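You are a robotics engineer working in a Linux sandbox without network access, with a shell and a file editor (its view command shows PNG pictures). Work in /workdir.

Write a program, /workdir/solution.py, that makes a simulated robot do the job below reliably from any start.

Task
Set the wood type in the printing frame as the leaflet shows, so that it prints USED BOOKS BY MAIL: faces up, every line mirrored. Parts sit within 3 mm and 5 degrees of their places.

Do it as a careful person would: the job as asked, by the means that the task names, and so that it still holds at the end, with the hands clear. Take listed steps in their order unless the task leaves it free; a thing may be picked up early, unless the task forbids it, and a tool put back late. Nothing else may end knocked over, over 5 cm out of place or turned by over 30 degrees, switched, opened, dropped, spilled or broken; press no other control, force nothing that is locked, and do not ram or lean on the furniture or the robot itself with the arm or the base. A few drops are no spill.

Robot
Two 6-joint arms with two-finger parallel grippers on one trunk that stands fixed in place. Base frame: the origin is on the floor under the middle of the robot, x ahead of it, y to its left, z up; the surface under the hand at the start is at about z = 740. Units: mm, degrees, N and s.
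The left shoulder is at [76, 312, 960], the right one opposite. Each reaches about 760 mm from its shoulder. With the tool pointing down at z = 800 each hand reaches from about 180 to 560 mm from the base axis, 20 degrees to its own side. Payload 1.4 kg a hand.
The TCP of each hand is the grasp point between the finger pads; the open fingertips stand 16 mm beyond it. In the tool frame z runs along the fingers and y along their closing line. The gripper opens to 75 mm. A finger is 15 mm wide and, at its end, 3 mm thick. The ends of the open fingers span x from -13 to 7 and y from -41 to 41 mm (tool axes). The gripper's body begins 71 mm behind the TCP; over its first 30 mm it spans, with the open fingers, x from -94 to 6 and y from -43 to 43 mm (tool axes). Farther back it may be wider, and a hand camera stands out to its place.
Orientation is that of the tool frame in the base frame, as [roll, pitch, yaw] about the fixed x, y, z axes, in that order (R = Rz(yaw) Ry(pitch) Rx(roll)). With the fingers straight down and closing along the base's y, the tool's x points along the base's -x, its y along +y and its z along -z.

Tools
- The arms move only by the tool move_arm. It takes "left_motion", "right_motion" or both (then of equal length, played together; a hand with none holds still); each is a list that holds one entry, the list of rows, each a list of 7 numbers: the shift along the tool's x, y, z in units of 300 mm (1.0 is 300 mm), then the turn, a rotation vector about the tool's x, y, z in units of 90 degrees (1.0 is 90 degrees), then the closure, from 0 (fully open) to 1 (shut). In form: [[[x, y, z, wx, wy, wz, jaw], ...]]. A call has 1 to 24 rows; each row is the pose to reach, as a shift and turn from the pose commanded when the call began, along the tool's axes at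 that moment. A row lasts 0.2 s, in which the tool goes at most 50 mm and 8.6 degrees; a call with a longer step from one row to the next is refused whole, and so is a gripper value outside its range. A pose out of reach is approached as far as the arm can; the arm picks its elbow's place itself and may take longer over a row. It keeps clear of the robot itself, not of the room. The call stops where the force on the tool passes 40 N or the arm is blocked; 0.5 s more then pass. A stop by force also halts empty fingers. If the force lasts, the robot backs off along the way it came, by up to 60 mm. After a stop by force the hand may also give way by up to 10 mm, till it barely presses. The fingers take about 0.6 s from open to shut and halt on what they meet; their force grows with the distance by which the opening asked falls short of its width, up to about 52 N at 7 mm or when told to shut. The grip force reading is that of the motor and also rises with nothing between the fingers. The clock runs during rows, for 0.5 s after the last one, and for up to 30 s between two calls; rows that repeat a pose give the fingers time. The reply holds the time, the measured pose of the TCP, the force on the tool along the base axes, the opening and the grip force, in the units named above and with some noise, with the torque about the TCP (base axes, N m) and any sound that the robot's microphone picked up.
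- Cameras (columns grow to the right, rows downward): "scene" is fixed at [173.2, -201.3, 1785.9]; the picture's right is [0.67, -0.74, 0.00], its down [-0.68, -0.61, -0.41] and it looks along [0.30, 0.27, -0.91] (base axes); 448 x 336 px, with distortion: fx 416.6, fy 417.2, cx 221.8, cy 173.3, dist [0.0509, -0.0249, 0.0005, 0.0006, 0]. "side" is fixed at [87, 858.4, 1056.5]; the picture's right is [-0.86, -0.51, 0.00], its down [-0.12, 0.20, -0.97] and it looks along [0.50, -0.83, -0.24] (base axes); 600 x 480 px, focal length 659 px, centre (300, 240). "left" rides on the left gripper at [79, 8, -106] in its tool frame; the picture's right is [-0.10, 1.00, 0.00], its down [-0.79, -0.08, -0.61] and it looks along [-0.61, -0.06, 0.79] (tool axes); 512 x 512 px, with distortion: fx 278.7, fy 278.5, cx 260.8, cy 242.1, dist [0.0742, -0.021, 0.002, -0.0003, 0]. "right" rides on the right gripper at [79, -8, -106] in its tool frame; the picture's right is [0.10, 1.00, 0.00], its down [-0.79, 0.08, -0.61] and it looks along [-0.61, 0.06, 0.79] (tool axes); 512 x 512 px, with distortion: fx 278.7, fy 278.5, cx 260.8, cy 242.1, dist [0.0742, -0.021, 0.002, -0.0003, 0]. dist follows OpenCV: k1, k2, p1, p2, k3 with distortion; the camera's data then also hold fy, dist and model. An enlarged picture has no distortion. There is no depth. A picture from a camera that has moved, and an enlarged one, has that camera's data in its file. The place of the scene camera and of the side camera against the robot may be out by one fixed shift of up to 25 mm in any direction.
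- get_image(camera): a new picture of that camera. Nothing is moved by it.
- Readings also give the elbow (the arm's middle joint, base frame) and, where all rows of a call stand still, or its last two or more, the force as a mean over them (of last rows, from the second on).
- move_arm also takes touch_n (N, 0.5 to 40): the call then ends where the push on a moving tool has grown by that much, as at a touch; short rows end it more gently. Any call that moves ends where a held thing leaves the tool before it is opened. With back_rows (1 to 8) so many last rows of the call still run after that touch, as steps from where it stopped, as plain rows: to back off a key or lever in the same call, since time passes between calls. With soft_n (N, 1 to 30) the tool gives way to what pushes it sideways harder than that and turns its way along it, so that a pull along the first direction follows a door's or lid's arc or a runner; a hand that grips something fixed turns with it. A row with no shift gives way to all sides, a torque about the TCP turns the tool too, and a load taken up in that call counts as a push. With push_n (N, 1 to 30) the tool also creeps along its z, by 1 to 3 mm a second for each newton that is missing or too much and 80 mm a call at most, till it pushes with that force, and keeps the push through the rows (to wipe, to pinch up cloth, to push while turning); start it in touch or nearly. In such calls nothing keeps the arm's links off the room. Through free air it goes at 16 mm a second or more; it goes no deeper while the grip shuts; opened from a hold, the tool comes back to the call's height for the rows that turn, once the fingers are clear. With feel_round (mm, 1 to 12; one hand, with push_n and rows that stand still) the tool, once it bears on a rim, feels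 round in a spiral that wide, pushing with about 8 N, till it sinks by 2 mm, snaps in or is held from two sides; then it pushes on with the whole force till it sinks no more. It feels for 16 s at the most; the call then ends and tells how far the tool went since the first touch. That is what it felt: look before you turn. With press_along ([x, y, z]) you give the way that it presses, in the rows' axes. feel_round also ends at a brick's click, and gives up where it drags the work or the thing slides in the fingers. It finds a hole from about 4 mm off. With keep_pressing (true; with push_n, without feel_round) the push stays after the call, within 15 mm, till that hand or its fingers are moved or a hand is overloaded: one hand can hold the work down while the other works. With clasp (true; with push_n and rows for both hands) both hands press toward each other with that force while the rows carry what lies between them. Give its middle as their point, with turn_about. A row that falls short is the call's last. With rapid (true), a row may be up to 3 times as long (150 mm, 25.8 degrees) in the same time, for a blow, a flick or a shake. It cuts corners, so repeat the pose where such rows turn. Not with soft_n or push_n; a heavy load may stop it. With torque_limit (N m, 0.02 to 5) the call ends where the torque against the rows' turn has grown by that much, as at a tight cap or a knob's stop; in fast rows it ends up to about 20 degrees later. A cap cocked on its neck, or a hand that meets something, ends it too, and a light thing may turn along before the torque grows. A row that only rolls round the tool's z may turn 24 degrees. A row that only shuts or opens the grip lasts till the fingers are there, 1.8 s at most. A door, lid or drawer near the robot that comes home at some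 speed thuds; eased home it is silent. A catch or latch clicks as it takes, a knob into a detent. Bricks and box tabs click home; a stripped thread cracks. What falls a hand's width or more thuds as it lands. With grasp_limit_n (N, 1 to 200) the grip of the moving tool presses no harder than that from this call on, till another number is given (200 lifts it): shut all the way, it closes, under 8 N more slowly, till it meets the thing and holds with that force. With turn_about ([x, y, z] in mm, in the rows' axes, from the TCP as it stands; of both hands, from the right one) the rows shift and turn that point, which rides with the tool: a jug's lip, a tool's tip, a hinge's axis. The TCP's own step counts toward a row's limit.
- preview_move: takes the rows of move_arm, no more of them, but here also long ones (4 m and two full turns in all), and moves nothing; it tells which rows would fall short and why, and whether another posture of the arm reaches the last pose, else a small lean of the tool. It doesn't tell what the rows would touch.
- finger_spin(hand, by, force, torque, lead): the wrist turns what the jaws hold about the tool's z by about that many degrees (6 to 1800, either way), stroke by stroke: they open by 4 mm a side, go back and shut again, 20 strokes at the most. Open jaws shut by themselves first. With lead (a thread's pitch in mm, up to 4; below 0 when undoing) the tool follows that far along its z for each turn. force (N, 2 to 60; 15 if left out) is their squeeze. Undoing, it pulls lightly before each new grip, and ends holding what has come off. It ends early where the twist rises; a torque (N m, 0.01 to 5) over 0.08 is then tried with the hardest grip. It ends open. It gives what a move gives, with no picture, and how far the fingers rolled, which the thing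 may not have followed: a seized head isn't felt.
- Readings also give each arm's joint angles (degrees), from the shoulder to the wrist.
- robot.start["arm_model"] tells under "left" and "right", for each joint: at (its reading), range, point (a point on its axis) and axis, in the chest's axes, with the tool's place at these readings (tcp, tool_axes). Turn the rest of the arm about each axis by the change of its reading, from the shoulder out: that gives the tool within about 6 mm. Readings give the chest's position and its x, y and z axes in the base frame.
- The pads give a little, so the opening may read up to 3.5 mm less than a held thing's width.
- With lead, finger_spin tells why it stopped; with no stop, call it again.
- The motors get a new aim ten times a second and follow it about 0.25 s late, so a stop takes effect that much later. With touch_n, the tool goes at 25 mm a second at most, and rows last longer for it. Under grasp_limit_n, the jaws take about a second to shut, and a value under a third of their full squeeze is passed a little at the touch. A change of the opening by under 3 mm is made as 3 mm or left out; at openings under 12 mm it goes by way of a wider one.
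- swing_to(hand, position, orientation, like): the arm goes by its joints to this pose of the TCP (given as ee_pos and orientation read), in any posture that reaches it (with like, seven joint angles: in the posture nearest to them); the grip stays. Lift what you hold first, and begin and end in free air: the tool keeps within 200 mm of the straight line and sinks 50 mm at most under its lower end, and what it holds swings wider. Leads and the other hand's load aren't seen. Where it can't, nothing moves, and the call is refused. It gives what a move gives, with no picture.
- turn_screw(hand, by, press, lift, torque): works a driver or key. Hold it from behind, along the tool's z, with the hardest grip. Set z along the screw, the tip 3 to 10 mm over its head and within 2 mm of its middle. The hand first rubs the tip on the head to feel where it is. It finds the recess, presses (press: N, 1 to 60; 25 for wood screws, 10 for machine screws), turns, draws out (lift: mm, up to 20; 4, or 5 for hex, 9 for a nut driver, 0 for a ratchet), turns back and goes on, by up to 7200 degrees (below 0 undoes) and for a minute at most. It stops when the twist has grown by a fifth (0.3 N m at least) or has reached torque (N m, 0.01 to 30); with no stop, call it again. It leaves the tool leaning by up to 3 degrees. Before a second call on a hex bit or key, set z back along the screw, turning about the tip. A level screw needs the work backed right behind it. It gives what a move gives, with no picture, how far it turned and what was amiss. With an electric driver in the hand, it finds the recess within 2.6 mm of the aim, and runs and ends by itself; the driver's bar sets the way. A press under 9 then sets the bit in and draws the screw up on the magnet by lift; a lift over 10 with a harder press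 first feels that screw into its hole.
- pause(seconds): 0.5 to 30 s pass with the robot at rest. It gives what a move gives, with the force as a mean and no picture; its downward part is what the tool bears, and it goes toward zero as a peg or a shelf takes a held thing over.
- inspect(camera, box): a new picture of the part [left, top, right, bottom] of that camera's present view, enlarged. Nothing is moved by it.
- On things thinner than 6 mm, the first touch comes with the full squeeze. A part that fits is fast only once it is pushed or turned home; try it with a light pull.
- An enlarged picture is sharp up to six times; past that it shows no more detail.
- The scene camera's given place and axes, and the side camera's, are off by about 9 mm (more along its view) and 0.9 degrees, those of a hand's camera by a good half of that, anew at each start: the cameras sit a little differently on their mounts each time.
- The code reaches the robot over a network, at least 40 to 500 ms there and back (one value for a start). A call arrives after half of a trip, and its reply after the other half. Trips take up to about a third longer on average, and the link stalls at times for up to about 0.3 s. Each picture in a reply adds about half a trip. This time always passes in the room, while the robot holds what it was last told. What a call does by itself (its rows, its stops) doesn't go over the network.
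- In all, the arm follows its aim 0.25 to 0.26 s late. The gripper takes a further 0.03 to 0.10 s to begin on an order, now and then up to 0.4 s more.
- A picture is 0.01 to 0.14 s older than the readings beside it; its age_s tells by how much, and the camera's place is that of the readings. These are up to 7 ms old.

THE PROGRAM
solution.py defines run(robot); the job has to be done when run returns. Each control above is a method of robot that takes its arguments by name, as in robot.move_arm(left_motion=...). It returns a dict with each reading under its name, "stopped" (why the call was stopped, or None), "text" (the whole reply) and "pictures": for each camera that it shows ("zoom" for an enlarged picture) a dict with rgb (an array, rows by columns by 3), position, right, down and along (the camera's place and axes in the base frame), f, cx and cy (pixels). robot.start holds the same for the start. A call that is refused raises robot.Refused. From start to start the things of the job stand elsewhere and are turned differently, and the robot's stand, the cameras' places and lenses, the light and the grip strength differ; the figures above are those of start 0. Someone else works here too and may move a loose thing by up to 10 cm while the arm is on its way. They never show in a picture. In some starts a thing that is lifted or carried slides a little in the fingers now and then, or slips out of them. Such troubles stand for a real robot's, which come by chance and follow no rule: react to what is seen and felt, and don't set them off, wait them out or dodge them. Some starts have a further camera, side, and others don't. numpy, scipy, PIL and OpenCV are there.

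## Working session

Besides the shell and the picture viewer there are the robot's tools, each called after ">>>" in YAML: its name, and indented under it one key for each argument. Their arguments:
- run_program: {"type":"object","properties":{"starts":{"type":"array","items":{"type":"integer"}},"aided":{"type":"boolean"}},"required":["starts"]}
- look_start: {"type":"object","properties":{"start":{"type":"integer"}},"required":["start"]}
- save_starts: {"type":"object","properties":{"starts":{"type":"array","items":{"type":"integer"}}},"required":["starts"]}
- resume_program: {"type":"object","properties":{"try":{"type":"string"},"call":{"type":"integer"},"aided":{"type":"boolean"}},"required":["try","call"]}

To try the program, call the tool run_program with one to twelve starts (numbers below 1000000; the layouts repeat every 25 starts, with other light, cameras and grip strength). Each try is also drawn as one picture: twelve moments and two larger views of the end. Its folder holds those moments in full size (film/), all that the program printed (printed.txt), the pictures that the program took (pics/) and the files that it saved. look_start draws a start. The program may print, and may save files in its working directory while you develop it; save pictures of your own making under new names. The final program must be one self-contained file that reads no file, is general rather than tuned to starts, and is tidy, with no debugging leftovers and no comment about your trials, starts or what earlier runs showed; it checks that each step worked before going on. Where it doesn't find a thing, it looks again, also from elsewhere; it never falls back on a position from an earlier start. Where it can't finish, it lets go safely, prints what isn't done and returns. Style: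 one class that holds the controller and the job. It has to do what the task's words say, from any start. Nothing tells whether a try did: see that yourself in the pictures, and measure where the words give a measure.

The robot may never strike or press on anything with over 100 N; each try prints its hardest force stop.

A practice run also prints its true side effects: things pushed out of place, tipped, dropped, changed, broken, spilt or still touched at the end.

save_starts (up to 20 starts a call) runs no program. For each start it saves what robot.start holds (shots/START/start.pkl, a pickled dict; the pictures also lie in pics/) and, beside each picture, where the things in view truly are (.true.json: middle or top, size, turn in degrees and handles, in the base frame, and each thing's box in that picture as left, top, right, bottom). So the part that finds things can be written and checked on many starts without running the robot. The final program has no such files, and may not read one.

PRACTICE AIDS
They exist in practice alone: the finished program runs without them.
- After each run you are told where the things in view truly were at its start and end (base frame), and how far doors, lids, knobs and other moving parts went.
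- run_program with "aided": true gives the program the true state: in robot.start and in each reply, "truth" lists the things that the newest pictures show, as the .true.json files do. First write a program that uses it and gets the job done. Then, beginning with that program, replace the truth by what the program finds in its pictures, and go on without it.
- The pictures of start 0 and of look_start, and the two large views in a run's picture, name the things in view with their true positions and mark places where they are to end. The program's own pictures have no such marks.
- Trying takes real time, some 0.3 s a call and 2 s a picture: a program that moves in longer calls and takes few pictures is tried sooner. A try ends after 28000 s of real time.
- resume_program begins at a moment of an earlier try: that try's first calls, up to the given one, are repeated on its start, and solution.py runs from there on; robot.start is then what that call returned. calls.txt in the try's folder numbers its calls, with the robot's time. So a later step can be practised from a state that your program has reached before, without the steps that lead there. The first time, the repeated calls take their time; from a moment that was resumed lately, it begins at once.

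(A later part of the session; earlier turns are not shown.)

```bash
cd /workdir && cat src/b_vision.py
```

```text
# ---------------------------------------------------------------- models of the things

def line_points(a, b, step, margin):
    length = norm(b - a)
    count = int(round((length - 2 * margin) / step))
    if count < 1:
        count, margin = 1, 0
    along = margin + (np.arange(count) + .5) / count * (length - 2 * margin)
    return np.hstack([a + np.outer(along / length, b - a), np.tile((b - a) / length, (count, 1))])


def make_shape(boxes, step, bevel, glyph=(), ink=INK):
    """Boxes (low corner, high corner, material) and a raised letter, with points along their edges."""
    low, high = (np.array([box[k] for box in boxes], float) for k in (0, 1))
    points = []
    for (lo, hi), axis, corner in product(zip(low, high), range(3), range(4)):
        a = np.where([(corner >> ((k - axis - 1) % 3)) & 1 for k in range(3)], hi - bevel, lo + bevel)
        b = a.copy()
        a[axis], b[axis] = lo[axis], hi[axis]
        points.append(line_points(a, b, min(step, (hi[axis] - lo[axis]) / 5), 1.2))
    face = None
    if glyph:
        face = np.zeros((501, 501), np.uint8)
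        cv2.fillPoly(face, [np.round((g * 10 + 250) * 16).astype(np.int32) for g in glyph], ink, shift=4)
        for outline, z in product(glyph, (BODY_H, TYPE_H)):
            points += [line_points(np.r_[a, z], np.r_[b, z], step, .3)
                       for a, b in zip(outline, np.roll(outline, -1, 0))]
    points = np.vstack(points)
    return NS(low=low, high=high, stuff=np.array([box[2] for box in boxes]), glyph=glyph, face=face, foot=0,
              corners=np.array(list(product(*zip(low.min(0), high.max(0))))),
              points=points[:, :3], tangents=points[:, 3:])


def frame_shape():
    x, y, inner = HALF_ROW + WALL, 91, 77
    boxes = [((-x, -y, 4), (x, y, FLOOR), STEEL),
             ((-x, -y, FLOOR), (-HALF_ROW, y, RIM), STEEL), ((HALF_ROW, -y, FLOOR), (x, y, RIM), STEEL)]
    for near, far, stuff in ((-y, -inner, STEEL), (-40.3, -24.3, BROWN), (24.3, 40.3, BROWN), (inner, y, RED)):
        boxes.append(((-HALF_ROW, near, FLOOR), (HALF_ROW, far, RIM), stuff))
    return make_shape(boxes, 4, .15)


def forme_shape(frame, slots):
    """The frame and the blocks that are set in it as one shape."""
    forme = NS(**vars(frame))
    forme.face, forme.foot = np.zeros((2001, 2001), np.uint8), FLOOR
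    for slot in slots:
        if slot.seat is not None:
            place = slot.seat[:3, 3]
            for name, moved in (("low", place), ("high", place), ("points", place), ("tangents", 0), ("stuff", 0)):
                setattr(forme, name, np.concatenate([getattr(forme, name), getattr(slot.shape, name) + moved]))
            if slot.shape.glyph:
                column, row = np.round(place[:2] * 10 + 750).astype(int)
                forme.face[row:row + 501, column:column + 501] |= slot.shape.face
    return forme


def block_shape(letter, width, depth):
    size = np.array([width - 4, depth - 5]) / 200
    glyph = [np.array([point.split(",") for point in outline.split()], float) * size
             for outline in GLYPHS.get(letter, "").split("/") if outline]
    box = ((-width / 2, -depth / 2, 0), (width / 2, depth / 2, BODY_H), WOOD)
    shape = make_shape([box], 2, .2, glyph, RED if letter == "*" else INK)
    shape.letter, shape.width, shape.depth = letter, width, depth
    shape.name = {"*": "star", " ": "blank"}.get(letter, ("large " if depth > 40 else "") + letter)
    return shape


def middle(block):
    return apply(block.T, [0, 0, BODY_H / 2])


def without(items, item):
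    """The list without the first occurrence of that very item."""
    k = next((k for k, other in enumerate(items) if other is item), len(items))
    return items[:k] + items[k + 1:]


def distinct(items):
    return list({id(item): item for item in items}.values())


def most_unlike(features, count):
    """The numbers of count rows that differ as much as can be, the first row among them."""
    chosen = [0]
    while len(chosen) < count:
        chosen.append(int(norm(features[:, None] - features[chosen], axis=2).min(1).argmax()))
    return chosen


def finger_points(opening, sign, grow=0.0):
    """The corners of one finger in the tool's axes."""
    section = [(6, 0, 16), (-7, 0, 16), (6, 4, 16), (-7, 4, 16), (6, 0, -60), (6, 28, -60), (-80, 0, -60), (-80, 28, -60)]
    return np.array([(x + grow * np.sign(x), sign * (opening / 2 + y + (grow if y else -grow)), z + grow)
                     for x, y, z in section])


def cast(bodies, eye, directions):
    """Distance, material and face of the first surface that each ray meets."""
    count = len(directions)
    best, stuff, face = np.full(count, np.inf), np.full(count, GROUND), np.zeros(count, int)
    for k, body in enumerate(bodies):
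        shape, R = body.shape, body.T[:3, :3]
        start, way = (eye - body.T[:3, 3]) @ R, directions @ R
        way = np.where(np.abs(way) < 1e-9, 1e-9, way)
        a, b = (shape.low - start) / way[:, None], (shape.high - start) / way[:, None]
        near = np.minimum(a, b)
        t = near.max(2)
        t[(t > np.maximum(a, b).min(2)) | (t < 0)] = np.inf
        rows, box = np.arange(count), t.argmin(1)
        hit = t[rows, box] < best
        best[hit], stuff[hit] = t[rows, box][hit], shape.stuff[box][hit]
        face[hit] = (near[rows, box].argmax(1) + 3 * box + 30 * k + 1)[hit]
        if shape.face is not None:
            half = len(shape.face) // 2
            t = (shape.foot + np.linspace(TYPE_H, BODY_H, 9) - start[2]) / way[:, 2:]
            cell = np.clip(np.round((start[:2] + t[..., None] * way[:, None, :2]) * 10 + half), 0, 2 * half).astype(int)
            ink = shape.face[cell[..., 1], cell[..., 0]]
            t = np.where((ink > 0) & (t > 0), t, np.inf).min(1)
            hit = t <= np.minimum(best + 1e-6, 1e9)
            best[hit], stuff[hit], face[hit] = t[hit], ink.max(1)[hit], -1
    return best, stuff, face


# ---------------------------------------------------------------- pictures

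def camera_pose(picture):
    axes = np.transpose([picture["right"], picture["down"], picture["along"]])
    return pose(Rotation.from_matrix(axes).as_matrix(), picture["position"])


def make_view(picture, T, gain):
    rgb = (np.asarray(picture["rgb"]) * gain).astype(np.float32)
    return NS(rgb=rgb, T=T, f=float(picture["f"]), c=np.array([picture["cx"], picture["cy"]]) - .5,
              free=np.ones(rgb.shape[:2], np.float32))


def project(view, points):
    C = apply(inv(view.T), points)
    return C[..., :2] / np.maximum(C[..., 2:], 1e-3) * view.f + view.c


def rays(view, uv):
    way = np.concatenate([(uv - view.c) / view.f, np.ones(uv.shape[:-1] + (1,))], -1) @ view.T[:3, :3].T
    return way / norm(way, axis=-1, keepdims=True)


def sample(image, uv):
    uv = uv.astype(np.float32)
    return cv2.remap(image, uv[..., 0], uv[..., 1], cv2.INTER_LINEAR, borderMode=cv2.BORDER_CONSTANT)


def blank_out(view, points):
    hull = cv2.convexHull(np.clip(project(view, points), -1e4, 1e4).astype(np.int32))
    cv2.fillConvexPoly(view.free, hull, 0)


def blank_block(view, block):
    corners = block.shape.corners
    blank_out(view, apply(block.T, corners + np.sign(corners - [0, 0, 1]) * [2, 2, 3]))


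def chroma(rgb):
    return np.log((rgb[..., ::2] + 4) / (rgb[..., 1:2] + 4))


def white_balance(rgb):
    """Gains that give the picture's bright parts the colour of the pale table."""
    pixels = np.asarray(rgb, np.float32).reshape(-1, 3)
    pixels = pixels[pixels.max(1) < 250]
    cast_off = np.median(chroma(pixels[pixels[:, 1] >= np.percentile(pixels[:, 1], 70)]), 0) - PALE
    return np.exp(-np.insert(np.clip(cast_off, -.25, .25), 1, 0))


def woodness(rgb):
    """1 on bare wood, 0 on ink, steel, trays and table."""
    red, blue = np.moveaxis(chroma(rgb), -1, 0)
    return np.clip(np.minimum.reduce([(-blue - .12) / .25, (red + .15) / .17, (.75 - red) / .2]), 0, 1)


def grid(centre, half, res):
    x, y = np.meshgrid(*[np.arange(-int(half / res), int(half / res) + 1) * res] * 2)
    return np.stack([x, y, 0 * x], -1) + centre


def rectify(view, centre, half, res):
    """The picture as a level map about centre, and where that map is valid."""
    uv = project(view, grid(centre, half, res))
    pixels = view.f * res / norm(centre - view.T[:3, 3])
    image = cv2.GaussianBlur(view.rgb, (0, 0), pixels / 2.5) if pixels > 1.3 else view.rgb
    return sample(image, uv), sample(view.free, uv) > .99


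# ---------------------------------------------------------------- fitting a model's edges

def visible_edges(view, body, others, held):
    """The model's edge points that show cleanly, with the materials on their two sides."""
    points, eye = body.shape.points, view.T[:3, 3]
    uv = project(view, apply(body.T, points))
    distance = norm(apply(body.T, points) - eye, axis=1)
    tangent = project(view, apply(body.T, points + .1 * body.shape.tangents)) - uv
    size = norm(tangent, axis=1)
    normal = tangent[:, ::-1] * [1, -1] / np.maximum(size, 1e-9)[:, None]
    keep = (uv > 4).all(1) & (uv < np.array(view.free.shape[::-1]) - 5).all(1) & (size > .025 * view.f / distance)
    if not held:
        keep &= sample(view.free, uv[None])[0] > .99
    i = np.flatnonzero(keep)
    near = .45 * view.f / distance[i]
    far = np.maximum(2.2, near * 1.5)
    probes = uv[i] + np.stack([-far, -near, 0 * near, near, far])[..., None] * normal[i]
    depth, stuff, face = (a.reshape(5, -1) for a in cast([body, *others], eye, rays(view, probes).reshape(-1, 3)))
    clean = (depth[2] > distance[i] - 1.3) & (stuff[0] == stuff[1]) & (stuff[3] == stuff[4]) & (face[1] != face[3])
    clean &= (stuff[1] != stuff[3]) | ((face[0] == face[1]) & (face[3] == face[4]))
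    before, after = stuff[1][clean], stuff[3][clean]
    return NS(points=points[i[clean]], normal=normal[i[clean]],
              change=CHROMA[after] - CHROMA[before], wood_side=1 * (after == WOOD) - (before == WOOD))


def find_edges(view, uv, edges, reach):
    """For each point, the way along its normal to the picture's best matching edge, and a weight."""
    step = max(.5, reach / 12)
    count = int(np.ceil(reach / step)) + 4
    ticks = np.arange(-count, count + 1) * step
    normal = edges.normal[:, None]
    line = uv[:, None] + ticks[:, None] * normal
    profile = np.mean([sample(view.rgb, line + k * step * normal[..., ::-1] * [1, -1]) for k in (-3, -1.5, 0, 1.5, 3)], 0)
    profile = cv2.blur(profile, (3, 1))
    slope = norm(profile[:, 5:-3] - profile[:, 3:-5], axis=2) / 2
    power = (edges.change ** 2).sum(1)
    plain = (power < .12) & (edges.wood_side == 0)
    seen = chroma(profile[:, 8:]) - chroma(profile[:, :-8])
    match = (seen * edges.change[:, None]).sum(2) / np.maximum(power, 1e-3)[:, None] * 1.6
    wood, light, side = woodness(profile), np.log(profile[..., 1] + 4), edges.wood_side[:, None]
    brighter = (light[:, 8:] - light[:, :-8]) * side / .6
    match = np.maximum.reduce([np.clip(match, 0, 1) ** 2, np.clip((wood[:, 8:] - wood[:, :-8]) * side * 1.3, 0, 1) ** 2,
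                               np.clip(brighter, 0, 1) ** 2 * np.where(side > 0, wood[:, 8:], wood[:, :-8])])
    match[plain] = 1
    ticks = ticks[4:-4]
    score = np.sqrt(slope / (profile[:, 4:-4].mean(2) + 25)) * match * np.exp(-.5 * (ticks / reach) ** 2)
    score[:, 1:-1] *= (slope[:, 1:-1] >= slope[:, 2:]) & (slope[:, 1:-1] >= slope[:, :-2])
    rows, peak = np.arange(len(uv)), score[:, 1:-1].argmax(1) + 1
    before, top, after = (slope[rows, peak + k] for k in (-1, 0, 1))
    way = ticks[peak] + step * np.clip(.5 * (before - after) / np.minimum(before - 2 * top + after, -1e-6), -1, 1)
    weight = np.clip(score[rows, peak] / .25, 0, 1) ** 2 * np.where(plain, .25 if reach < 4 else .02, 1)
    return way, weight, plain


def fit(view, shape, T, sigma, reach, others=(), held=False):
    """Move a model from T till its edges lie on the picture's.

    sigma tells how far T may be off (mm, degrees), reach how far (mm) edges are sought. The score is the
    share of the coloured edges that were found where the model has them.
    """
    prior = np.diag(1 / np.square(sigma, dtype=float))
    body = NS(shape=shape, T=T.copy(), score=0., info=prior)
    scale = view.f / norm(T[:3, 3] - view.T[:3, 3])
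    reach = max(2., reach * scale)
    for window in [*np.geomspace(reach, 2, 2 + int(2 * np.log2(reach / 2))), 2]:
        edges = visible_edges(view, body, others, held)
        if len(edges.points) < 10:
            return body
        normal = edges.normal
        uv = project(view, apply(body.T, edges.points))
        way, weight, plain = find_edges(view, uv, edges, window)
        goal = (uv * normal).sum(1) + way
        for spread in window / np.arange(1, 5):
            C = apply(inv(view.T) @ body.T, edges.points)
            miss = goal - (project(view, apply(body.T, edges.points)) * normal).sum(1)
            pull = np.c_[normal, -(normal * C[:, :2]).sum(1) / C[:, 2]] * (view.f / C[:, 2:])
            pull = pull @ view.T[:3, :3].T @ body.T[:3, :3]
            J = np.c_[pull, np.radians(np.cross(edges.points, pull))]
            w = weight / (1 + (miss / spread) ** 2) ** 2 / (2 * spread) ** 2
            body.info = J.T @ (J * w[:, None]) + prior
            body.T = nudge(body.T, np.linalg.solve(body.info, J.T @ (w * miss) - prior @ offset(T, body.T)))
    found = (np.abs(miss) < max(1, .35 * scale)) * np.minimum(1, 2 * weight)
    body.score = found[~plain].sum() / max(8, (~plain).sum())
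    return body


def best_fit(view, shape, guesses, sigma, others=(), held=False):
    """Fit from one (pose, reach) guess after another till one fits well. Later ones have to be clearly better."""
    best = None
    for T, reach in guesses:
        found = fit(view, shape, T, sigma, reach, others, held)
        if best is None or found.score > best.score + .05:
            best = found
        if best.score > .85:
            break
    return best


def fit_views(views, shape, T):
    """Fit a block to several pictures at once. Its score falls where they place it differently."""
    for reach in (5, 3, 2):
        fits = [fit(view, shape, T, [2 * reach] * 6, reach, view.bodies) for view in views]
        weights = [inv(4 * inv(found.info) + 2 * np.eye(6)) * (found.score + .1) for found in fits]
        T = nudge(T, np.linalg.solve(sum(weights), sum(w @ offset(T, found.T) for w, found in zip(weights, fits))))
    doubts = [offset(T, found.T) @ w @ offset(T, found.T) for w, found in zip(weights, fits)]
    return NS(shape=shape, T=T, score=np.mean([found.score / (1 + doubt / 40) for found, doubt in zip(fits, doubts)]))


def face_match(view, block, others):
    """How well the wood and the ink on a block's face show where they should, from 0 to 1."""
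    low, high = block.shape.low[0] + .8, block.shape.high[0] - .8
    x, y = np.meshgrid(np.linspace(low[0], high[0], 24), np.linspace(low[1], high[1], 24))
    points = apply(block.T, np.c_[x.ravel(), y.ravel(), np.full(x.size, BODY_H)])
    uv = project(view, points)
    depth, stuff, _ = cast([block, *others], view.T[:3, 3], rays(view, uv))
    shown = (sample(view.free, uv[None])[0] > .99) & (depth > norm(points - view.T[:3, 3], axis=1) - 6)
    wood = woodness(sample(view.rgb, uv[None])[0])
    shares = [share[shown & part] for share, part in ((wood, stuff == WOOD), (1 - wood, stuff != WOOD))]
    return min([share.mean() for share in shares if len(share) > 40], default=0)


# ---------------------------------------------------------------- finding things

ANY_WAY = [about("z", yaw) @ about("x", tilt) @ about("z", spin) for tilt in range(0, 181, 18) for yaw in range(0, 360, 12)
           for spin in np.linspace(0, 360, max(1, 4 * round(5 * np.sin(np.radians(tilt)))), endpoint=False)]


def match_frame(view, centre, half, yaws):
    """The likeliest poses of the frame about centre, by its red rail and brown reglets."""
    res = 2.5
    image, valid = rectify(view, centre + [0, 0, RIM - 2], half + 140, res)
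    redness = np.where(valid, np.clip(chroma(image)[..., 0], -.15, .7) * (1 - woodness(image)), 0).astype(np.float32)
    found = []
    for yaw in yaws:
        u, v, _ = np.moveaxis(grid(0, 141, res) @ about("z", yaw), -1, 0)
        inside = (np.abs(u) < HALF_ROW + WALL) & (np.abs(v) < 97)
        template = (np.abs(u) < HALF_ROW) * (.7 * (np.abs(v - 84) < 7) + .33 * (np.abs(np.abs(v) - 32.3) < 8))
        template = (template - template[inside].mean()) * inside
        scores = cv2.matchTemplate(redness, template.astype(np.float32), cv2.TM_CCORR)
        for row, column in np.argwhere(scores >= cv2.dilate(scores, np.ones((17, 17)))):
            place = centre + np.r_[(np.array([column, row]) - len(scores) // 2) * res, 0]
            found.append((scores[row, column], pose(about("z", yaw), place)))
    unlike = []
    for _, T in sorted(found, key=lambda item: -item[0])[:60]:
        if all(norm(offset(T, other) * [.5, 1, 1, 2, 2, 2]) > 25 for other in unlike):
            unlike.append(T)
    return unlike


def silhouettes(view, level, res, size, blocks):
    """Each block's outline and its bare wood, on level maps that reach size cells about level."""
    eye, side = view.T[:3, 3], 2 * size + 1

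    def on_map(T, points):
        way = apply(T, points) - eye
        spot = (eye + way * ((level[2] - eye[2]) / way[:, 2:]) - level)[:, :2] / res + size
        return np.round((spot * 2 + .5) * 16).astype(np.int32)

    outlines, woods = [], []
    for block in blocks:
        canvas = np.zeros((2 * side, 2 * side), np.uint8)
        cv2.fillConvexPoly(canvas, cv2.convexHull(on_map(block.T, block.shape.corners)), 255, shift=4)
        outlines.append(cv2.resize(canvas, (side, side), interpolation=cv2.INTER_AREA))
        if block.shape.glyph and block.T[:3, 2] @ (eye - block.T[:3, 3]) > BODY_H * 2:
            for z in (BODY_H + 1, TYPE_H):
                letter = [on_map(block.T, np.c_[g, np.full(len(g), z)]) for g in block.shape.glyph]
                cv2.fillPoly(canvas, letter, 0, shift=4)
        woods.append(cv2.resize(canvas, (side, side), interpolation=cv2.INTER_AREA))
    return outlines, woods


def as_rows(images):
    return np.array(images, np.float32).reshape(len(images), -1)


def windows(image, size):
    """Each square of an image that reaches size cells about its middle, as a row."""
    side = 2 * size + 1
    return np.lib.stride_tricks.sliding_window_view(image.astype(np.float32), (side, side)).reshape(-1, side * side)


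def ranked(blocks, scores, res):
    """The blocks, each shifted to its best window, the best first."""
    side = round(scores.shape[1] ** .5)
    for k in np.argsort(-scores.max(1)):
        row, column = np.array(divmod(scores[k].argmax(), side)) - side // 2
        yield NS(shape=blocks[k].shape, score=scores[k].max(), T=shift(column * res, row * res, 0) @ blocks[k].T)


def match_blocks(view, centre, half, options):
    """Rank (shape, orientation) options for a block that rests near centre by the pattern of its wood."""
    res, size, level = 1.25, 34, centre + [0, 0, BODY_H]
    image, valid = rectify(view, level, half + (size + .5) * res, res)
    patches = windows(np.where(valid, woodness(image), .15), size)
    blocks = [NS(shape=shape, T=pose(R, centre - R @ [0, 0, BODY_H / 2])) for shape, R in options]
    for block in blocks:
        block.T[2, 3] += centre[2] - apply(block.T, block.shape.corners)[:, 2].min()
    outlines, woods = silhouettes(view, level, res, size, blocks)
    masks = as_rows([cv2.dilate(outline, np.ones((7, 7))) > 127 for outline in outlines])
    templates = as_rows([cv2.blur(wood, (3, 3)) for wood in woods])
    areas = masks.sum(1, keepdims=True)
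    templates = (templates - (templates * masks).sum(1, keepdims=True) / areas) * masks
    spread = masks @ (patches ** 2).T - (masks @ patches.T) ** 2 / areas
    scores = templates @ patches.T / norm(templates, axis=1, keepdims=True) / np.sqrt(np.maximum(spread, .02 * areas))
    return list(ranked(blocks, scores, res))


def recognise(view, centre, half, options, others):
    """The block that best explains the picture near centre, or None."""
    tried = []
    guesses = match_blocks(view, centre, half, options)
    for guess in guesses:
        if len(tried) == 4 or guess.score < max(.4, guesses[0].score - .12):
            break
        if any(b.shape is guess.shape and norm(offset(b.T, guess.T)[3:]) < 25 for b in tried):
            continue
        block = fit(view, guess.shape, guess.T, [8, 8, 5, 2, 2, 10], 3, others)
        block.rank = block.score + guess.score
        tried.append(block)
    best = max(tried, key=lambda b: b.rank, default=None)
    return best if best and best.score > .6 else None


def wood_maps(view, centre, half, res, bodies):
    """Level maps about centre: wood (1) or none (-1) in the picture, and where the bodies would show wood."""
    image, valid = rectify(view, centre, half, res)
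    way = grid(centre, half, res).reshape(-1, 3) - view.T[:3, 3]
    stuff = cast(bodies, view.T[:3, 3], way / norm(way, axis=1, keepdims=True))[1]
    return (2 * woodness(image) - 1) * valid, (stuff == WOOD).reshape(valid.shape).astype(np.float32)


def leaning_guesses(views, centre, half, shape):
    """Poses of a block that lies any way up near centre, ranked by how much of the unknown wood they explain."""
    res, size, rises = 2.5, 16, range(-16, 25, 8)
    blocks = [NS(shape=shape, T=pose(R, centre - R @ [0, 0, BODY_H / 2])) for R in ANY_WAY]
    scores = 0
    for view in views:
        maps = [wood_maps(view, centre + [0, 0, rise], half + (size + .5) * res, res, view.bodies) for rise in rises]
        drawn = np.hstack([as_rows(images) for images in silhouettes(view, centre, res, size, blocks)])
        scores += np.vstack([drawn @ np.hstack([windows(-seen * expected, size), windows(seen, size)]).T
                             for seen, expected in maps])
    return ranked([NS(shape=shape, T=shift(0, 0, rise) @ block.T) for rise in rises for block in blocks], scores, res)


def recognise_leaning(views, centre, half, shapes):
    """The block, lying any way up near centre, that best explains what the views' known bodies do not. Or None."""
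    maps = [wood_maps(view, centre, half + 40, 1, view.bodies) for view in views]
    found = []
    for shape in shapes:
        tried = []
        for guess in islice(leaning_guesses(views, centre, half, shape), 400):
            if len(tried) < 10 and all(norm(offset(other, guess.T)[3:]) > 25 for other in tried):
                tried.append(guess.T)
                block = fit_views(views, shape, guess.T)
                gains = np.array([(wood_maps(view, centre, half + 40, 1, [*view.bodies, block])[1] - expected) * seen
                                  for view, (seen, expected) in zip(views, maps)]) / len(views)
                block.gain = gains.sum()
                if block.score > .4 and block.gain > max(120, .4 * np.abs(gains).sum()):
                    found.append(block)
    most = max((block.gain for block in found), default=0)
    return max(found, key=lambda block: block.score + block.gain / most, default=None)


def odd_points(view, frame):
    """The three places on the frame where the picture differs most from the model."""
    level = frame.T[:3, 3] + [0, 0, RIM + 8]
    seen, expected = wood_maps(view, level, 140, 1.5, [frame])
    odd = cv2.erode(np.clip(seen * (1 - 2 * expected), 0, 1).astype(np.float32), np.ones((2, 2)))
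    odd = cv2.GaussianBlur(odd, (0, 0), 8)
    peaks = odd >= cv2.dilate(odd, np.ones((35, 35)))
    return list(grid(level, 140, 1.5)[peaks][np.argsort(-odd[peaks])[:3]])


def in_full_view(view, block):
    """Whether a block shows whole, and from high enough up for its letter to be read."""
    way = view.T[:3, 3] - middle(block)
    shown = sample(view.free, project(view, apply(block.T, block.shape.points))[None])
    return way[2] > .6 * norm(way) and shown.mean() > .85


def wood_patches(view, centre, half):
    """The middles of the patches of wood in a picture that are about the size of a block."""
    res = 1.5
    image, valid = rectify(view, centre + [0, 0, BODY_H - 4], half, res)
    mask = cv2.morphologyEx(((woodness(image) > .6) & valid).astype(np.uint8), cv2.MORPH_CLOSE, np.ones((5, 5)))
    _, _, stats, _ = cv2.connectedComponentsWithStats(mask)
    middles = []
    for x, y, w, h, area in stats[1:]:
        if area * res ** 2 > 80 and 12 < max(w, h) * res < 150:
            columns, rows = (int(np.ceil(extent * res / 75)) for extent in (w, h))
            for i, j in product(range(columns), range(rows)):
                cell = np.array([x + w * (i + .5) / columns, y + h * (j + .5) / rows]) - len(mask) / 2
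                middles.append(centre + np.r_[cell * res, 0])
    return middles


def fingertips(view, guesses):
    """The pixels of the two dark fingertips against a bright ground, or None."""
    grey = cv2.GaussianBlur(view.rgb.mean(2), (0, 0), .8)
    scale = view.f / 150
    tips = []
    for u, v in guesses:
        left, right = (int(np.clip(u + k * 11 * scale, 0, grey.shape[1])) for k in (-1, 1))
        top, bottom = (int(np.clip(v + k * scale, 0, grey.shape[0])) for k in (-14, 18))
        patch = grey[top:bottom, left:right]
        dark, bright = np.percentile(patch[-3:], 5), np.median(patch[:10])
        _, labels = cv2.connectedComponents((patch < (dark + bright) / 2).astype(np.uint8))
        finger = labels == labels[-1, patch[-1].argmin()]
        row = np.flatnonzero(finger.any(1))[0]
        if bright < 1.7 * dark or row < 3 or row > len(patch) - 8:
            return None
        tips.append([left + np.argwhere(finger[row:row + int(.6 * scale) + 1])[:, 1].mean(), top + row - .5])
    return np.array(tips)
```

```bash
cd /workdir && cat src/c_job.py
```

```text
# ---------------------------------------------------------------- the controller and the job

WORK_X, WORK_Y = 372.0, 60.0        # how far ahead, and at most aside, the frame's slots are all in reach
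TRANSIT, ARCH = 46.0, 25.0          # height over the table at which things are carried, and how much more at speed
HOVER = 31.0                        # height over a grip from which the hand looks at it
BITE = 11.0                         # how far the fingertips reach down a block that is to be set
GRIP_N, PRESS_N = 20, 11
MISHAPS, PATIENCE = 30, 8           # how many mishaps are borne in all, and over one block
CLUTTER_Y = 430.0                   # how far aside the hands may come down for a close look
HOOK_TILT = 9.0


class Typesetter:
    """Looks with the cameras, moves the arms and sets the type. A failed step raises RuntimeError."""

    def __init__(self, robot):
        self.robot = robot
        start = robot.start
        chest = pose(Rotation.from_matrix(np.transpose(start["chest axes"])).as_matrix(), start["chest position"])
        self.lenses = {name: start["pictures"][name] for name in ("scene", "left", "right")}
        self.gains = {"scene": white_balance(self.lenses["scene"]["rgb"]), "left": np.ones(3), "right": np.ones(3)}
        self.arms = {name: NS(name=name, side=side, chain=make_chain(start["arm_model"][name], chest), flaws=np.zeros(12),
                              mount=np.zeros(6), lead=np.zeros(6), jaw=0., tips=[], block=None, hold=None, width=0.,
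                              parked=False, adrift=False)
                     for name, side in (("left", 1), ("right", -1))}
        self.take_readings(start)
        for arm in self.arms.values():
            arm.command = arm.read
            arm.eye = inv(arm.read) @ camera_pose(self.lenses[arm.name])
        self.table = TABLE
        self.scene_fix = np.eye(4)
        self.bare_frame = frame_shape()
        self.frame = NS(shape=self.bare_frame, T=None, drift=np.eye(4))
        self.sightings, self.frame_places, self.returns = [], [], 5
        self.shapes, self.slots = {}, []
        for y, depth, letters, widths in LINES:
            row = []
            for k, (letter, width) in enumerate(zip(letters, widths)):
                shape = self.shapes.setdefault((letter, depth), block_shape(letter, width, depth))
                row.append(NS(shape=shape, x=sum(widths[:k]) + width / 2 - HALF_ROW, y=y, row=row, index=k,
                              seat=None, tried=False, proud=False, presses=0))
            self.slots += row
        self.unchecked, self.shaken = list(self.slots), False
        self.loose, self.homes, self.spots = [], [], []
        self.bad_spots, self.bad_grips = [], Counter()

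    # ------------------------------------------------------------ moving

    def take_readings(self, reply):
        for name, arm in self.arms.items():
            arm.read = pose(Rotation.from_euler("xyz", reply[name + "_orientation"], degrees=True).as_matrix(),
                            reply[name + "_ee_pos"])
            arm.q = np.radians(reply[name + "_joint angles"])[JOINTS]
            arm.opening, arm.force = reply[name + "_width"], np.array(reply[name + "_wrist_force"])

    def hand(self, arm):
        return true_pose(arm.chain, arm.flaws, arm.q, arm.read)

    def read_joints(self, arm, T):
        q = inverse(arm.chain, shift(*-arm.flaws[9:]) @ T)
        return q - joint_error(arm.chain, arm.flaws, q)

    def command_for(self, arm, T):
        """The pose to command so that the hand truly comes to T, or as near as a bent elbow allows."""
        inward = np.r_[(arm.chain.points[0] - T[:3, 3])[:2], 0]
        for _ in range(40):
            if inverse(arm.chain, T)[2] > ELBOW_LEAST:
                break
            T = shift(*inward / norm(inward)) @ T
        q = self.read_joints(arm, T)
        T = inv(true_pose(arm.chain, arm.flaws, q, np.eye(4))) @ T
        return pose(rotation(np.radians(arm.lead[3:])) @ T[:3, :3], T[:3, 3] + arm.lead[:3])

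    def strain(self, arm, *poses):
        """How near the poses bring the arm to the ends of its joints; infinite if one is out of reach."""
        worst = 0
        for T in poses:
            body = apply(T, HAND)
            if (body[:, 2] < np.where(body[:, 0] < BEAM_FRONT, BEAM_TOP, self.table + 36)).any():
                return np.inf
            q = np.array([inverse(arm.chain, T), self.read_joints(arm, T)])
            room = np.degrees(np.minimum(q - arm.chain.limits[:, 0], arm.chain.limits[:, 1] - q)).min(0) - JOINT_MARGIN
            if room.min() < 0:
                return np.inf
            worst = max(worst, np.clip(1 - room / [10, 10, 15, 10, 10, 12], 0, 1).sum())
        return worst

    def reaches(self, arm, *poses):
        return self.strain(arm, *poses) < np.inf

    def drive(self, arm, poses, step=35, free=True, **options):
        """Lead the hand through true poses. In free air, learn by how much the arm trails its command."""
        commands = [arm.command]
        for T in poses:
            last = commands[-1]
            d = offset(last, self.command_for(arm, T))
            count = int(max(norm(d[:3]) / step, norm(d[3:]) / min(8, step / 2))) + 1
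            commands += [nudge(last, d * (k + 1) / count) for k in range(count)]
        commands = commands[1:] + commands[-1:] * (3 if step > 20 else 1)
        for first in range(0, len(commands), 22):
            batch = commands[first:first + 22]
            rows = [[*(offset(arm.command, T) / [300, 300, 300, 90, 90, 90]).tolist(), arm.jaw] for T in batch]
            reply = self.robot.move_arm(**{arm.name + "_motion": [rows]}, **options)
            self.take_readings(reply)
            arm.command, arm.parked = batch[-1], False
            arm.adrift |= "short by" in reply["text"]
            if reply["stopped"]:
                arm.command = arm.read
                raise RuntimeError(f"the {arm.name} arm stopped: {reply['stopped']}")
        if free:
            if arm.adrift or norm(self.trail(arm)[:3]) > 20 + 4 * norm(arm.force):
                arm.command, arm.adrift = arm.read, False       # the robot has cut the command short
            arm.lead = self.trail(arm)

    def trail(self, arm):
        return np.r_[arm.command[:3, 3] - arm.read[:3, 3], turn_of(arm.command @ inv(arm.read))]

    def move(self, arm, poses, tolerance, step=35):
        """Drive through free air, then correct till the hand is within tolerance (mm) of the last pose."""
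        for _ in range(4):
            self.drive(arm, poses, step)
            miss = offset(poses[-1], self.hand(arm))
            if max(norm(miss[:3]), 2 * norm(miss[3:])) < tolerance:
                return
            if norm(arm.lead[:3]) > 35:
                break
            poses = poses[-1:]
        if norm(miss[:3]) > tolerance + 4:
            arm.lead = np.zeros(6)
            self.drive(arm, [self.hand(arm)])
            raise RuntimeError(f"the {arm.name} hand is held up")

    def lifted(self, arm, T, extra=0.0):
        """T, raised where needed so that the hand and its load pass over the type and the robot's beam."""
        points = np.vstack([finger_points(75, sign) for sign in (-1, 1)])
        if arm.block:
            points = np.vstack([points, apply(arm.hold, arm.block.shape.corners)])
        body = apply(T, HAND)
        rises = [0, self.table + TRANSIT + extra - apply(T, points)[:, 2].min(), *(BEAM_TOP - body[body[:, 0] < BEAM_FRONT, 2])]
        return shift(0, 0, max(rises)) @ T

    def travel(self, arm, goal, tolerance=4):
        """Go up, across by the joints and down to goal, with the other arm out of the way."""
        self.park(but=arm)
        self.fly(arm, goal, tolerance)

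    def fly(self, arm, goal, tolerance):
        """Go to goal in an arch: the faster the arm moves, the lower it may sag."""
        ends = [self.lifted(arm, T) for T in (self.hand(arm), goal)]
        q0, q1 = (inverse(arm.chain, T) for T in ends)
        d = offset(*ends)
        count = int(max(norm(d[:3]) / 25, norm(d[3:]) / 5, np.degrees(abs(q1 - q0).max()) / 4.7)) + 1
        between = [self.lifted(arm, forward(arm.chain, q0 + (q1 - q0) * np.sin(phase / 2) ** 2)[0],
                               min(ARCH, 3 * count) * np.sin(phase)) for phase in np.pi * np.arange(1, count) / count]
        self.move(arm, [ends[0], *between, ends[1], goal], tolerance, 45)

    def park(self, but=None):
        for arm in self.arms.values():
            if arm is not but and not arm.parked:
                self.fly(arm, pose(downward(0), [260, 400 * arm.side, self.table + 170]), 15)
                arm.parked = True

    def grip(self, arm, opening, force=200):
        arm.jaw = 1 - min(opening, 75) / 75
        self.take_readings(self.robot.move_arm(**{arm.name + "_motion": [[[0, 0, 0, 0, 0, 0, arm.jaw]]]}, grasp_limit_n=force))

    # ------------------------------------------------------------ looking

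    def camera(self, name, picture=None):
        """The true pose of a camera, now or when it took the picture."""
        if name == "scene":
            return self.scene_fix @ camera_pose(picture or self.lenses[name])
        arm = self.arms[name]
        read = camera_pose(picture) if picture else arm.read @ arm.eye
        return nudge(true_pose(arm.chain, arm.flaws, arm.q, read), arm.mount)

    def look(self, name, centre, radius):
        """An enlarged picture of the ball about centre, with the camera's own hand blanked out."""
        lens = self.lenses[name]
        size = np.array(np.shape(lens["rgb"])[1::-1])
        x, y, z = apply(inv(self.camera(name)), centre)
        ring = np.array([[x, y]]) + radius * norm([x, y, z]) / max(z, 1) * np.array([[-1, 0], [1, 0], [0, -1], [0, 1]])
        ring = np.clip(ring / max(z, 1), -1, 1)
        ring *= 1 + lens["dist"][0] * (ring ** 2).sum(1, keepdims=True)
        ring = ring * lens["f"] + [lens["cx"], lens["cy"]]
        extent = np.clip(np.ptp(ring, axis=0), size / 6, size)
        low = np.clip((ring.min(0) + ring.max(0) - extent) / 2, 0, size - extent)
        picture = self.robot.inspect(camera=name, box=np.r_[low, low + extent].astype(int).tolist())["pictures"]["zoom"]
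        view = make_view(picture, self.camera(name, picture), self.gains[name])
        view.read = camera_pose(picture)
        if name in self.arms:
            arm = self.arms[name]
            for sign in (-1, 1):
                blank_out(view, apply(self.hand(arm), finger_points(arm.opening, sign, 1.5)))
            blank_out(view, apply(self.hand(arm), list(product((10, -94), (-90, 90), (-66, -80)))))
        return view

    def viewpoints(self, arm, target, distances, slants=(12,)):
        """Poses from which the hand's camera sees target, by slant off the fingers' way. The most upright come first."""
        heading = np.degrees(np.arctan2(*(target - arm.chain.points[0])[1::-1]))
        found = []
        for lean, sway, yaw, distance, slant in product((0, 12, 24, 34), (0, -16, 16), (-20, 20, -60, 60, -100, 100),
                                                        distances, slants):
            R = about("z", heading) @ about("y", -lean) @ about("x", sway) @ downward(yaw)
            T = pose(R, target - R @ (about("y", -slant) @ [0, 0, distance] + arm.eye[:3, 3]))
            if T[2, 3] > self.table + 100 and self.strain(arm, T) < .6:
                found.append(T)
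        return found

    def face(self, arm, target, distances):
        """Bring the hand's camera to look at target. False if it cannot be reached."""
        options = self.viewpoints(arm, target, distances)
        if options:
            self.travel(arm, options[0], 10)
        return bool(options)

    def nearest_arms(self, point):
        """The arms: first one that is at work, or else the one on the side of point."""
        return sorted(self.arms.values(), key=lambda arm: (arm.parked, -arm.side * point[1]))

    def on_table(self, T):
        """T made level and put on the table."""
        return pose(about("z", yaw_of(T)), [T[0, 3], T[1, 3], self.table])

    def spot_frame(self, view, centre, half, yaws):
        """The frame as the picture shows it within half of centre, or None."""
        def settle(T, reaches):
            for reach in reaches:
                found = fit(view, self.frame.shape, T, [20, 20, 15, 3, 3, 8], reach)
                T = found.T
            return found

        for T in match_frame(view, centre, half, yaws)[:5]:
            found = settle(T, (10, 3))
            if found.score > .5:
                along = [settle(found.T @ shift(slip, 0, 0), (5, 2)) for slip in (-14, 14)]
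                found = max([found, *along], key=lambda body: body.score)
            if found.score > .65:
                return found
        return None

    def see_frame(self, name, radius, half, turns=(0,)):
        """Look for the frame within half of where it is thought to stand, turned by any of turns."""
        centre = self.frame.T[:3, 3]
        return self.spot_frame(self.look(name, centre, radius), centre, half, yaw_of(self.frame.T) + np.array(turns))

    def note_frame(self, T):
        """Note where the frame was seen. The calibrated place is kept while the frame has not moved."""
        T = self.on_table(T)
        kept = [place for place in self.frame_places[-1:] if (np.abs(offset(place, T)) < [4, 4, 1, 1, 1, 1]).all()]
        self.frame.T = kept[0] if kept else T

    def find_frame(self):
        """Search the table for the frame, from above and then with the hands."""
        self.park()
        middle = np.array([430, 0, self.table])
        for name in ("scene", *self.arms):
            if name in self.arms:
                self.face(self.arms[name], middle, (380, 320))
            found = self.spot_frame(self.look(name, middle, 300), middle, 240, range(0, 360, 6))
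            if found:
                closer = self.spot_frame(self.look(name, found.T[:3, 3], 150), found.T[:3, 3], 15, [yaw_of(found.T)])
                return self.note_frame((closer or found).T)
        raise RuntimeError("the printing frame is not to be seen")

    # ------------------------------------------------------------ calibrating

    def see_fingertips(self, arm):
        """Picture the fingertips over bare table: they tell where the camera sits on the hand."""
        for x, y in ((280, 350), (240, 420), (230, 300)):
            self.travel(arm, pose(downward(0), [x, y * arm.side, self.table + 130]), 10)
            arm.tips = []
            for opening in (24, 60):
                self.grip(arm, opening)
                view = self.look(arm.name, apply(self.hand(arm), [5, 0, 15]), 52)
                view.T = arm.eye
                points = np.array([[5.5, sign * (arm.opening / 2 + 1.7), 15.5] for sign in (-1, 1)])
                pixels = fingertips(view, project(view, points))
                if pixels is not None:
                    arm.tips.append(NS(f=view.f, c=view.c, points=points, pixels=pixels))
            solved = least_squares(lambda mount: self.mount_misses(arm, mount), np.zeros(6))
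            if len(arm.tips) == 2 and solved.cost < 25:
                arm.mount = solved.x
                self.gains[arm.name] = white_balance(view.rgb)
                return
        arm.tips = []
        raise RuntimeError(f"the {arm.name} fingertips are not to be seen")

    def mount_misses(self, arm, mount):
        T = nudge(arm.eye, mount)
        return np.concatenate([mount / [6, 6, 8, .6, .6, .6]] + [
            ((project(NS(T=T, f=tip.f, c=tip.c), tip.points) - tip.pixels) / tip.f * 700).ravel() for tip in arm.tips])

    def calibrate(self):
        """Fit the arms' flaws, the cameras' mounts and the frame's places to all sightings of the frame.

        Sightings that disagree with the rest are dropped.
        """
        arms = list(self.arms.values())

        def unpack(x):
            return ({arm.name: np.split(x[18 * k:18 * k + 18], [12]) for k, arm in enumerate(arms)},
                    [pose(about("z", yaw), [px, py, x[36]]) for px, py, yaw in x[37:].reshape(-1, 3)])

        def misses(x):
            values, places = unpack(x)
            out = [[(x[36] - TABLE) / 1], (x - guess)[37:] / 50]
            for arm in arms:
                flaws, mount = values[arm.name]
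                ahead = pose(downward(0), [350, 290 * arm.side, 840])
                out += [flaws[:9] / [1, 1.5, 1.5, 3, 3, 3, 4, 4, 4], self.mount_misses(arm, mount),
                        (true_pose(arm.chain, flaws, inverse(arm.chain, ahead), ahead) - ahead)[:3, 3] / 4]
            for seen in self.sightings:
                flaws, mount = values[seen.name]
                camera = nudge(true_pose(self.arms[seen.name].chain, flaws, seen.q, seen.read), mount)
                out.append(seen.weight @ offset(places[seen.place], camera @ seen.frame))
            return np.concatenate(out)

        guess = x = np.concatenate([np.r_[arm.flaws, arm.mount] for arm in arms] + [[self.table]]
                                   + [[T[0, 3], T[1, 3], yaw_of(T)] for T in self.frame_places])
        while self.sightings:
            solved = least_squares(misses, x, max_nfev=4)
            x, errors = solved.x, norm(solved.fun[-6 * len(self.sightings):].reshape(-1, 6), axis=1)
            if errors.max() < 5:
                break
            del self.sightings[errors.argmax()]
        values, self.frame_places = unpack(x)
        for arm in arms:
            arm.flaws, arm.mount = values[arm.name]
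        self.table, self.frame.T = x[36], self.frame_places[-1]

    def sight_frame(self, arm):
        view = self.look(arm.name, self.frame.T[:3, 3], 175)
        found = self.spot_frame(view, self.frame.T[:3, 3], 70, yaw_of(self.frame.T) + np.arange(-16, 17, 4))
        if found:
            spread = 4 * inv(found.info) + np.diag(np.square([1, 1, .7, .2, .2, .25]))
            self.sightings.append(NS(name=arm.name, q=arm.q, read=view.read, frame=inv(view.T) @ found.T,
                                     weight=np.linalg.cholesky(inv(spread)).T, place=len(self.frame_places) - 1))
        return found

    def study_frame(self, count):
        """Look at the frame from count postures of each arm, as unlike as can be, and calibrate."""
        place = len(self.frame_places)
        self.frame_places.append(self.frame.T)
        for arm in self.arms.values():
            options = self.viewpoints(arm, self.frame.T[:3, 3], (270, 330))
            if not options:
                continue
            joints = np.array([inverse(arm.chain, T) for T in options]) * [1, 1, 1, 1, 1.5, .4]
            for k in sorted(most_unlike(joints, count), key=lambda k: joints[k, 5]):
                self.travel(arm, options[k], 20)
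                self.sight_frame(arm)
        self.calibrate()
        agreed = [seen.name for seen in self.sightings if seen.place == place]
        if any(agreed.count(name) < count - 1 for name in self.arms):
            self.sightings = [seen for seen in self.sightings if seen.place != place]
            del self.frame_places[place]
            raise RuntimeError("the views of the frame do not agree")
        self.align_scene()

    def align_scene(self):
        """Tie the scene camera to the arms by the frame that both see."""
        self.park()
        found = self.see_frame("scene", 190, 70)
        if found:
            self.scene_fix = self.frame.T @ inv(pose(about("z", yaw_of(found.T)), found.T[:3, 3])) @ self.scene_fix

    # ------------------------------------------------------------ bringing the frame within reach

    def clash(self, T, opening, bodies):
        """How many of a set of points on the fingers come within a millimetre of the table or the bodies."""
        sections = ((16, -7, 3.5), (11, -12, 5), (5, -18, 7), (-5, -28, 10), (-20, -43, 15))
        points = apply(T, [(x, sign * (opening / 2 + y), z) for z, back, thick in sections
                           for x in np.linspace(back, 6, 6) for y in (0, thick) for sign in (-1, 1)])
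        count = (points[:, 2] < self.table + 1).sum()
        for body in bodies:
            if norm(body.T[:2, 3] - T[:2, 3]) < 180:
                inside = apply(inv(body.T), points)[:, None]
                top = body.shape.high + [1, 1, 0] + np.outer(body.shape.stuff == WOOD, [0, 0, TYPE_H - BODY_H])
                count += ((inside > body.shape.low - 1) & (inside < top)).all(2).any(1).sum()
        return count

    def way_to_work(self):
        x, y = self.frame.T[:2, 3]
        return np.array([WORK_X - x, np.clip(y, -WORK_Y, WORK_Y) - y, 0])

    def way_home(self):
        return np.r_[(self.frame_places[0] - self.frame.T)[:2, 3], 0]

    def frame_grip(self, route):
        """The grip on a wall, or on a block set in the frame, that best draws the frame along route."""
        F = self.frame.T
        way = F[:3, :3].T @ route / norm(route)
        handles = [(x, y, yaw, WALL) for x in np.linspace(-66, 66, 7) for y in (-84, 84) for yaw in (0, 180)]
        handles += [(x, y, yaw, WALL) for x in (-90, 90) for y in (-58, -8, 0, 8, 58) for yaw in (-90, 90)]
        handles += [(*slot.seat[:2, 3], yaw, slot.shape.depth) for slot in self.slots for yaw in (0, 180)
                    if slot.seat is not None and slot.shape.width > 20]
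        options = []
        for (x, y, yaw, width), tilt, share in product(handles, (0, -14, 14, -28, 28), (1, .85, .6)):
            height, slack, penalty = (FLOOR + 2, 9, 0) if width == WALL else (RIM + 1.2, 4.5, 40)
            cost = abs(x * way[1] - y * way[0]) + abs(tilt) + penalty + 40 * (x * way[0] + y * way[1] < 0)
            options.append(NS(cost=cost + 500 * (1 - share), width=width, opening=width + 2 * slack, route=share * route,
                              T=F @ pinch_pose(downward(yaw, tilt), [x, y], height)))
        for grip, arm in product(sorted(options, key=lambda option: option.cost), self.arms.values()):
            if (self.reaches(arm, *(shift(*step) @ grip.T for step in [(0, 0, 0), (0, 0, 40), grip.route]))
                    and not self.clash(grip.T, grip.opening, self.obstacles())):
                return arm, grip
        raise RuntimeError("the frame cannot be gripped")

    def drag(self, arm, goal, width):
        """Drag the frame in short steps without pressing it down. A block is lifted no more than just off its floor."""
        for _ in range(50):
            here = self.hand(arm)[:3, 3]
            left = (goal[:3, 3] - here)[:2]
            if norm(left) < 4 or norm(arm.force) > 28 or abs(arm.opening - width) > 6 or arm.adrift:
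                return
            if width == WALL:
                lift = .7 * (arm.force[2] + 4)
            else:
                lift = .7 * arm.force[2] if arm.force[2] > 2 else goal[2, 3] + 1 - here[2]
            ahead = np.r_[left * min(1, 14 / norm(left)), np.clip(lift, -3, 7)]
            self.drive(arm, [pose(goal[:3, :3], here + ahead)], 10, free=False)
            arm.lead = self.trail(arm)

    def draw_frame(self, route):
        """Draw the frame over the table along route, and see where it has got to."""
        arm, grip = self.frame_grip(route)
        self.grip(arm, grip.opening)
        self.travel(arm, shift(0, 0, 40) @ grip.T)
        found = self.see_frame(arm.name, 170, 10)
        if not found or norm(found.T[:3, 3] - self.frame.T[:3, 3]) > 12:
            return self.find_frame()
        T = shift(*(found.T - self.frame.T)[:3, 3]) @ grip.T
        self.move(arm, [shift(0, 0, 20) @ T], 1.5)
        self.lower(arm, T)
        self.grip(arm, 0)
        lead, held = arm.lead, inv(self.hand(arm)) @ self.frame.T
        try:
            self.drag(arm, shift(*grip.route) @ pose(T[:3, :3], self.hand(arm)[:3, 3]), grip.width)
        finally:
            arm.lead = lead
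            self.drive(arm, [self.hand(arm)], 12, free=False)
            self.grip(arm, grip.opening)
        self.frame.T = self.on_table(self.hand(arm) @ held)
        self.drive(arm, [shift(0, 0, 40) @ self.hand(arm)], 15)
        self.face(arm, self.frame.T[:3, 3], (300, 250))
        found = self.see_frame(arm.name, 260, 130, range(0, 360, 6))
        if found:
            self.note_frame(found.T)
        else:
            self.find_frame()

    def fetch_frame(self):
        for _ in range(5):
            if norm(self.way_to_work()) < 18:
                return
            self.draw_frame(self.way_to_work())
        raise RuntimeError("the frame does not come within reach")
```

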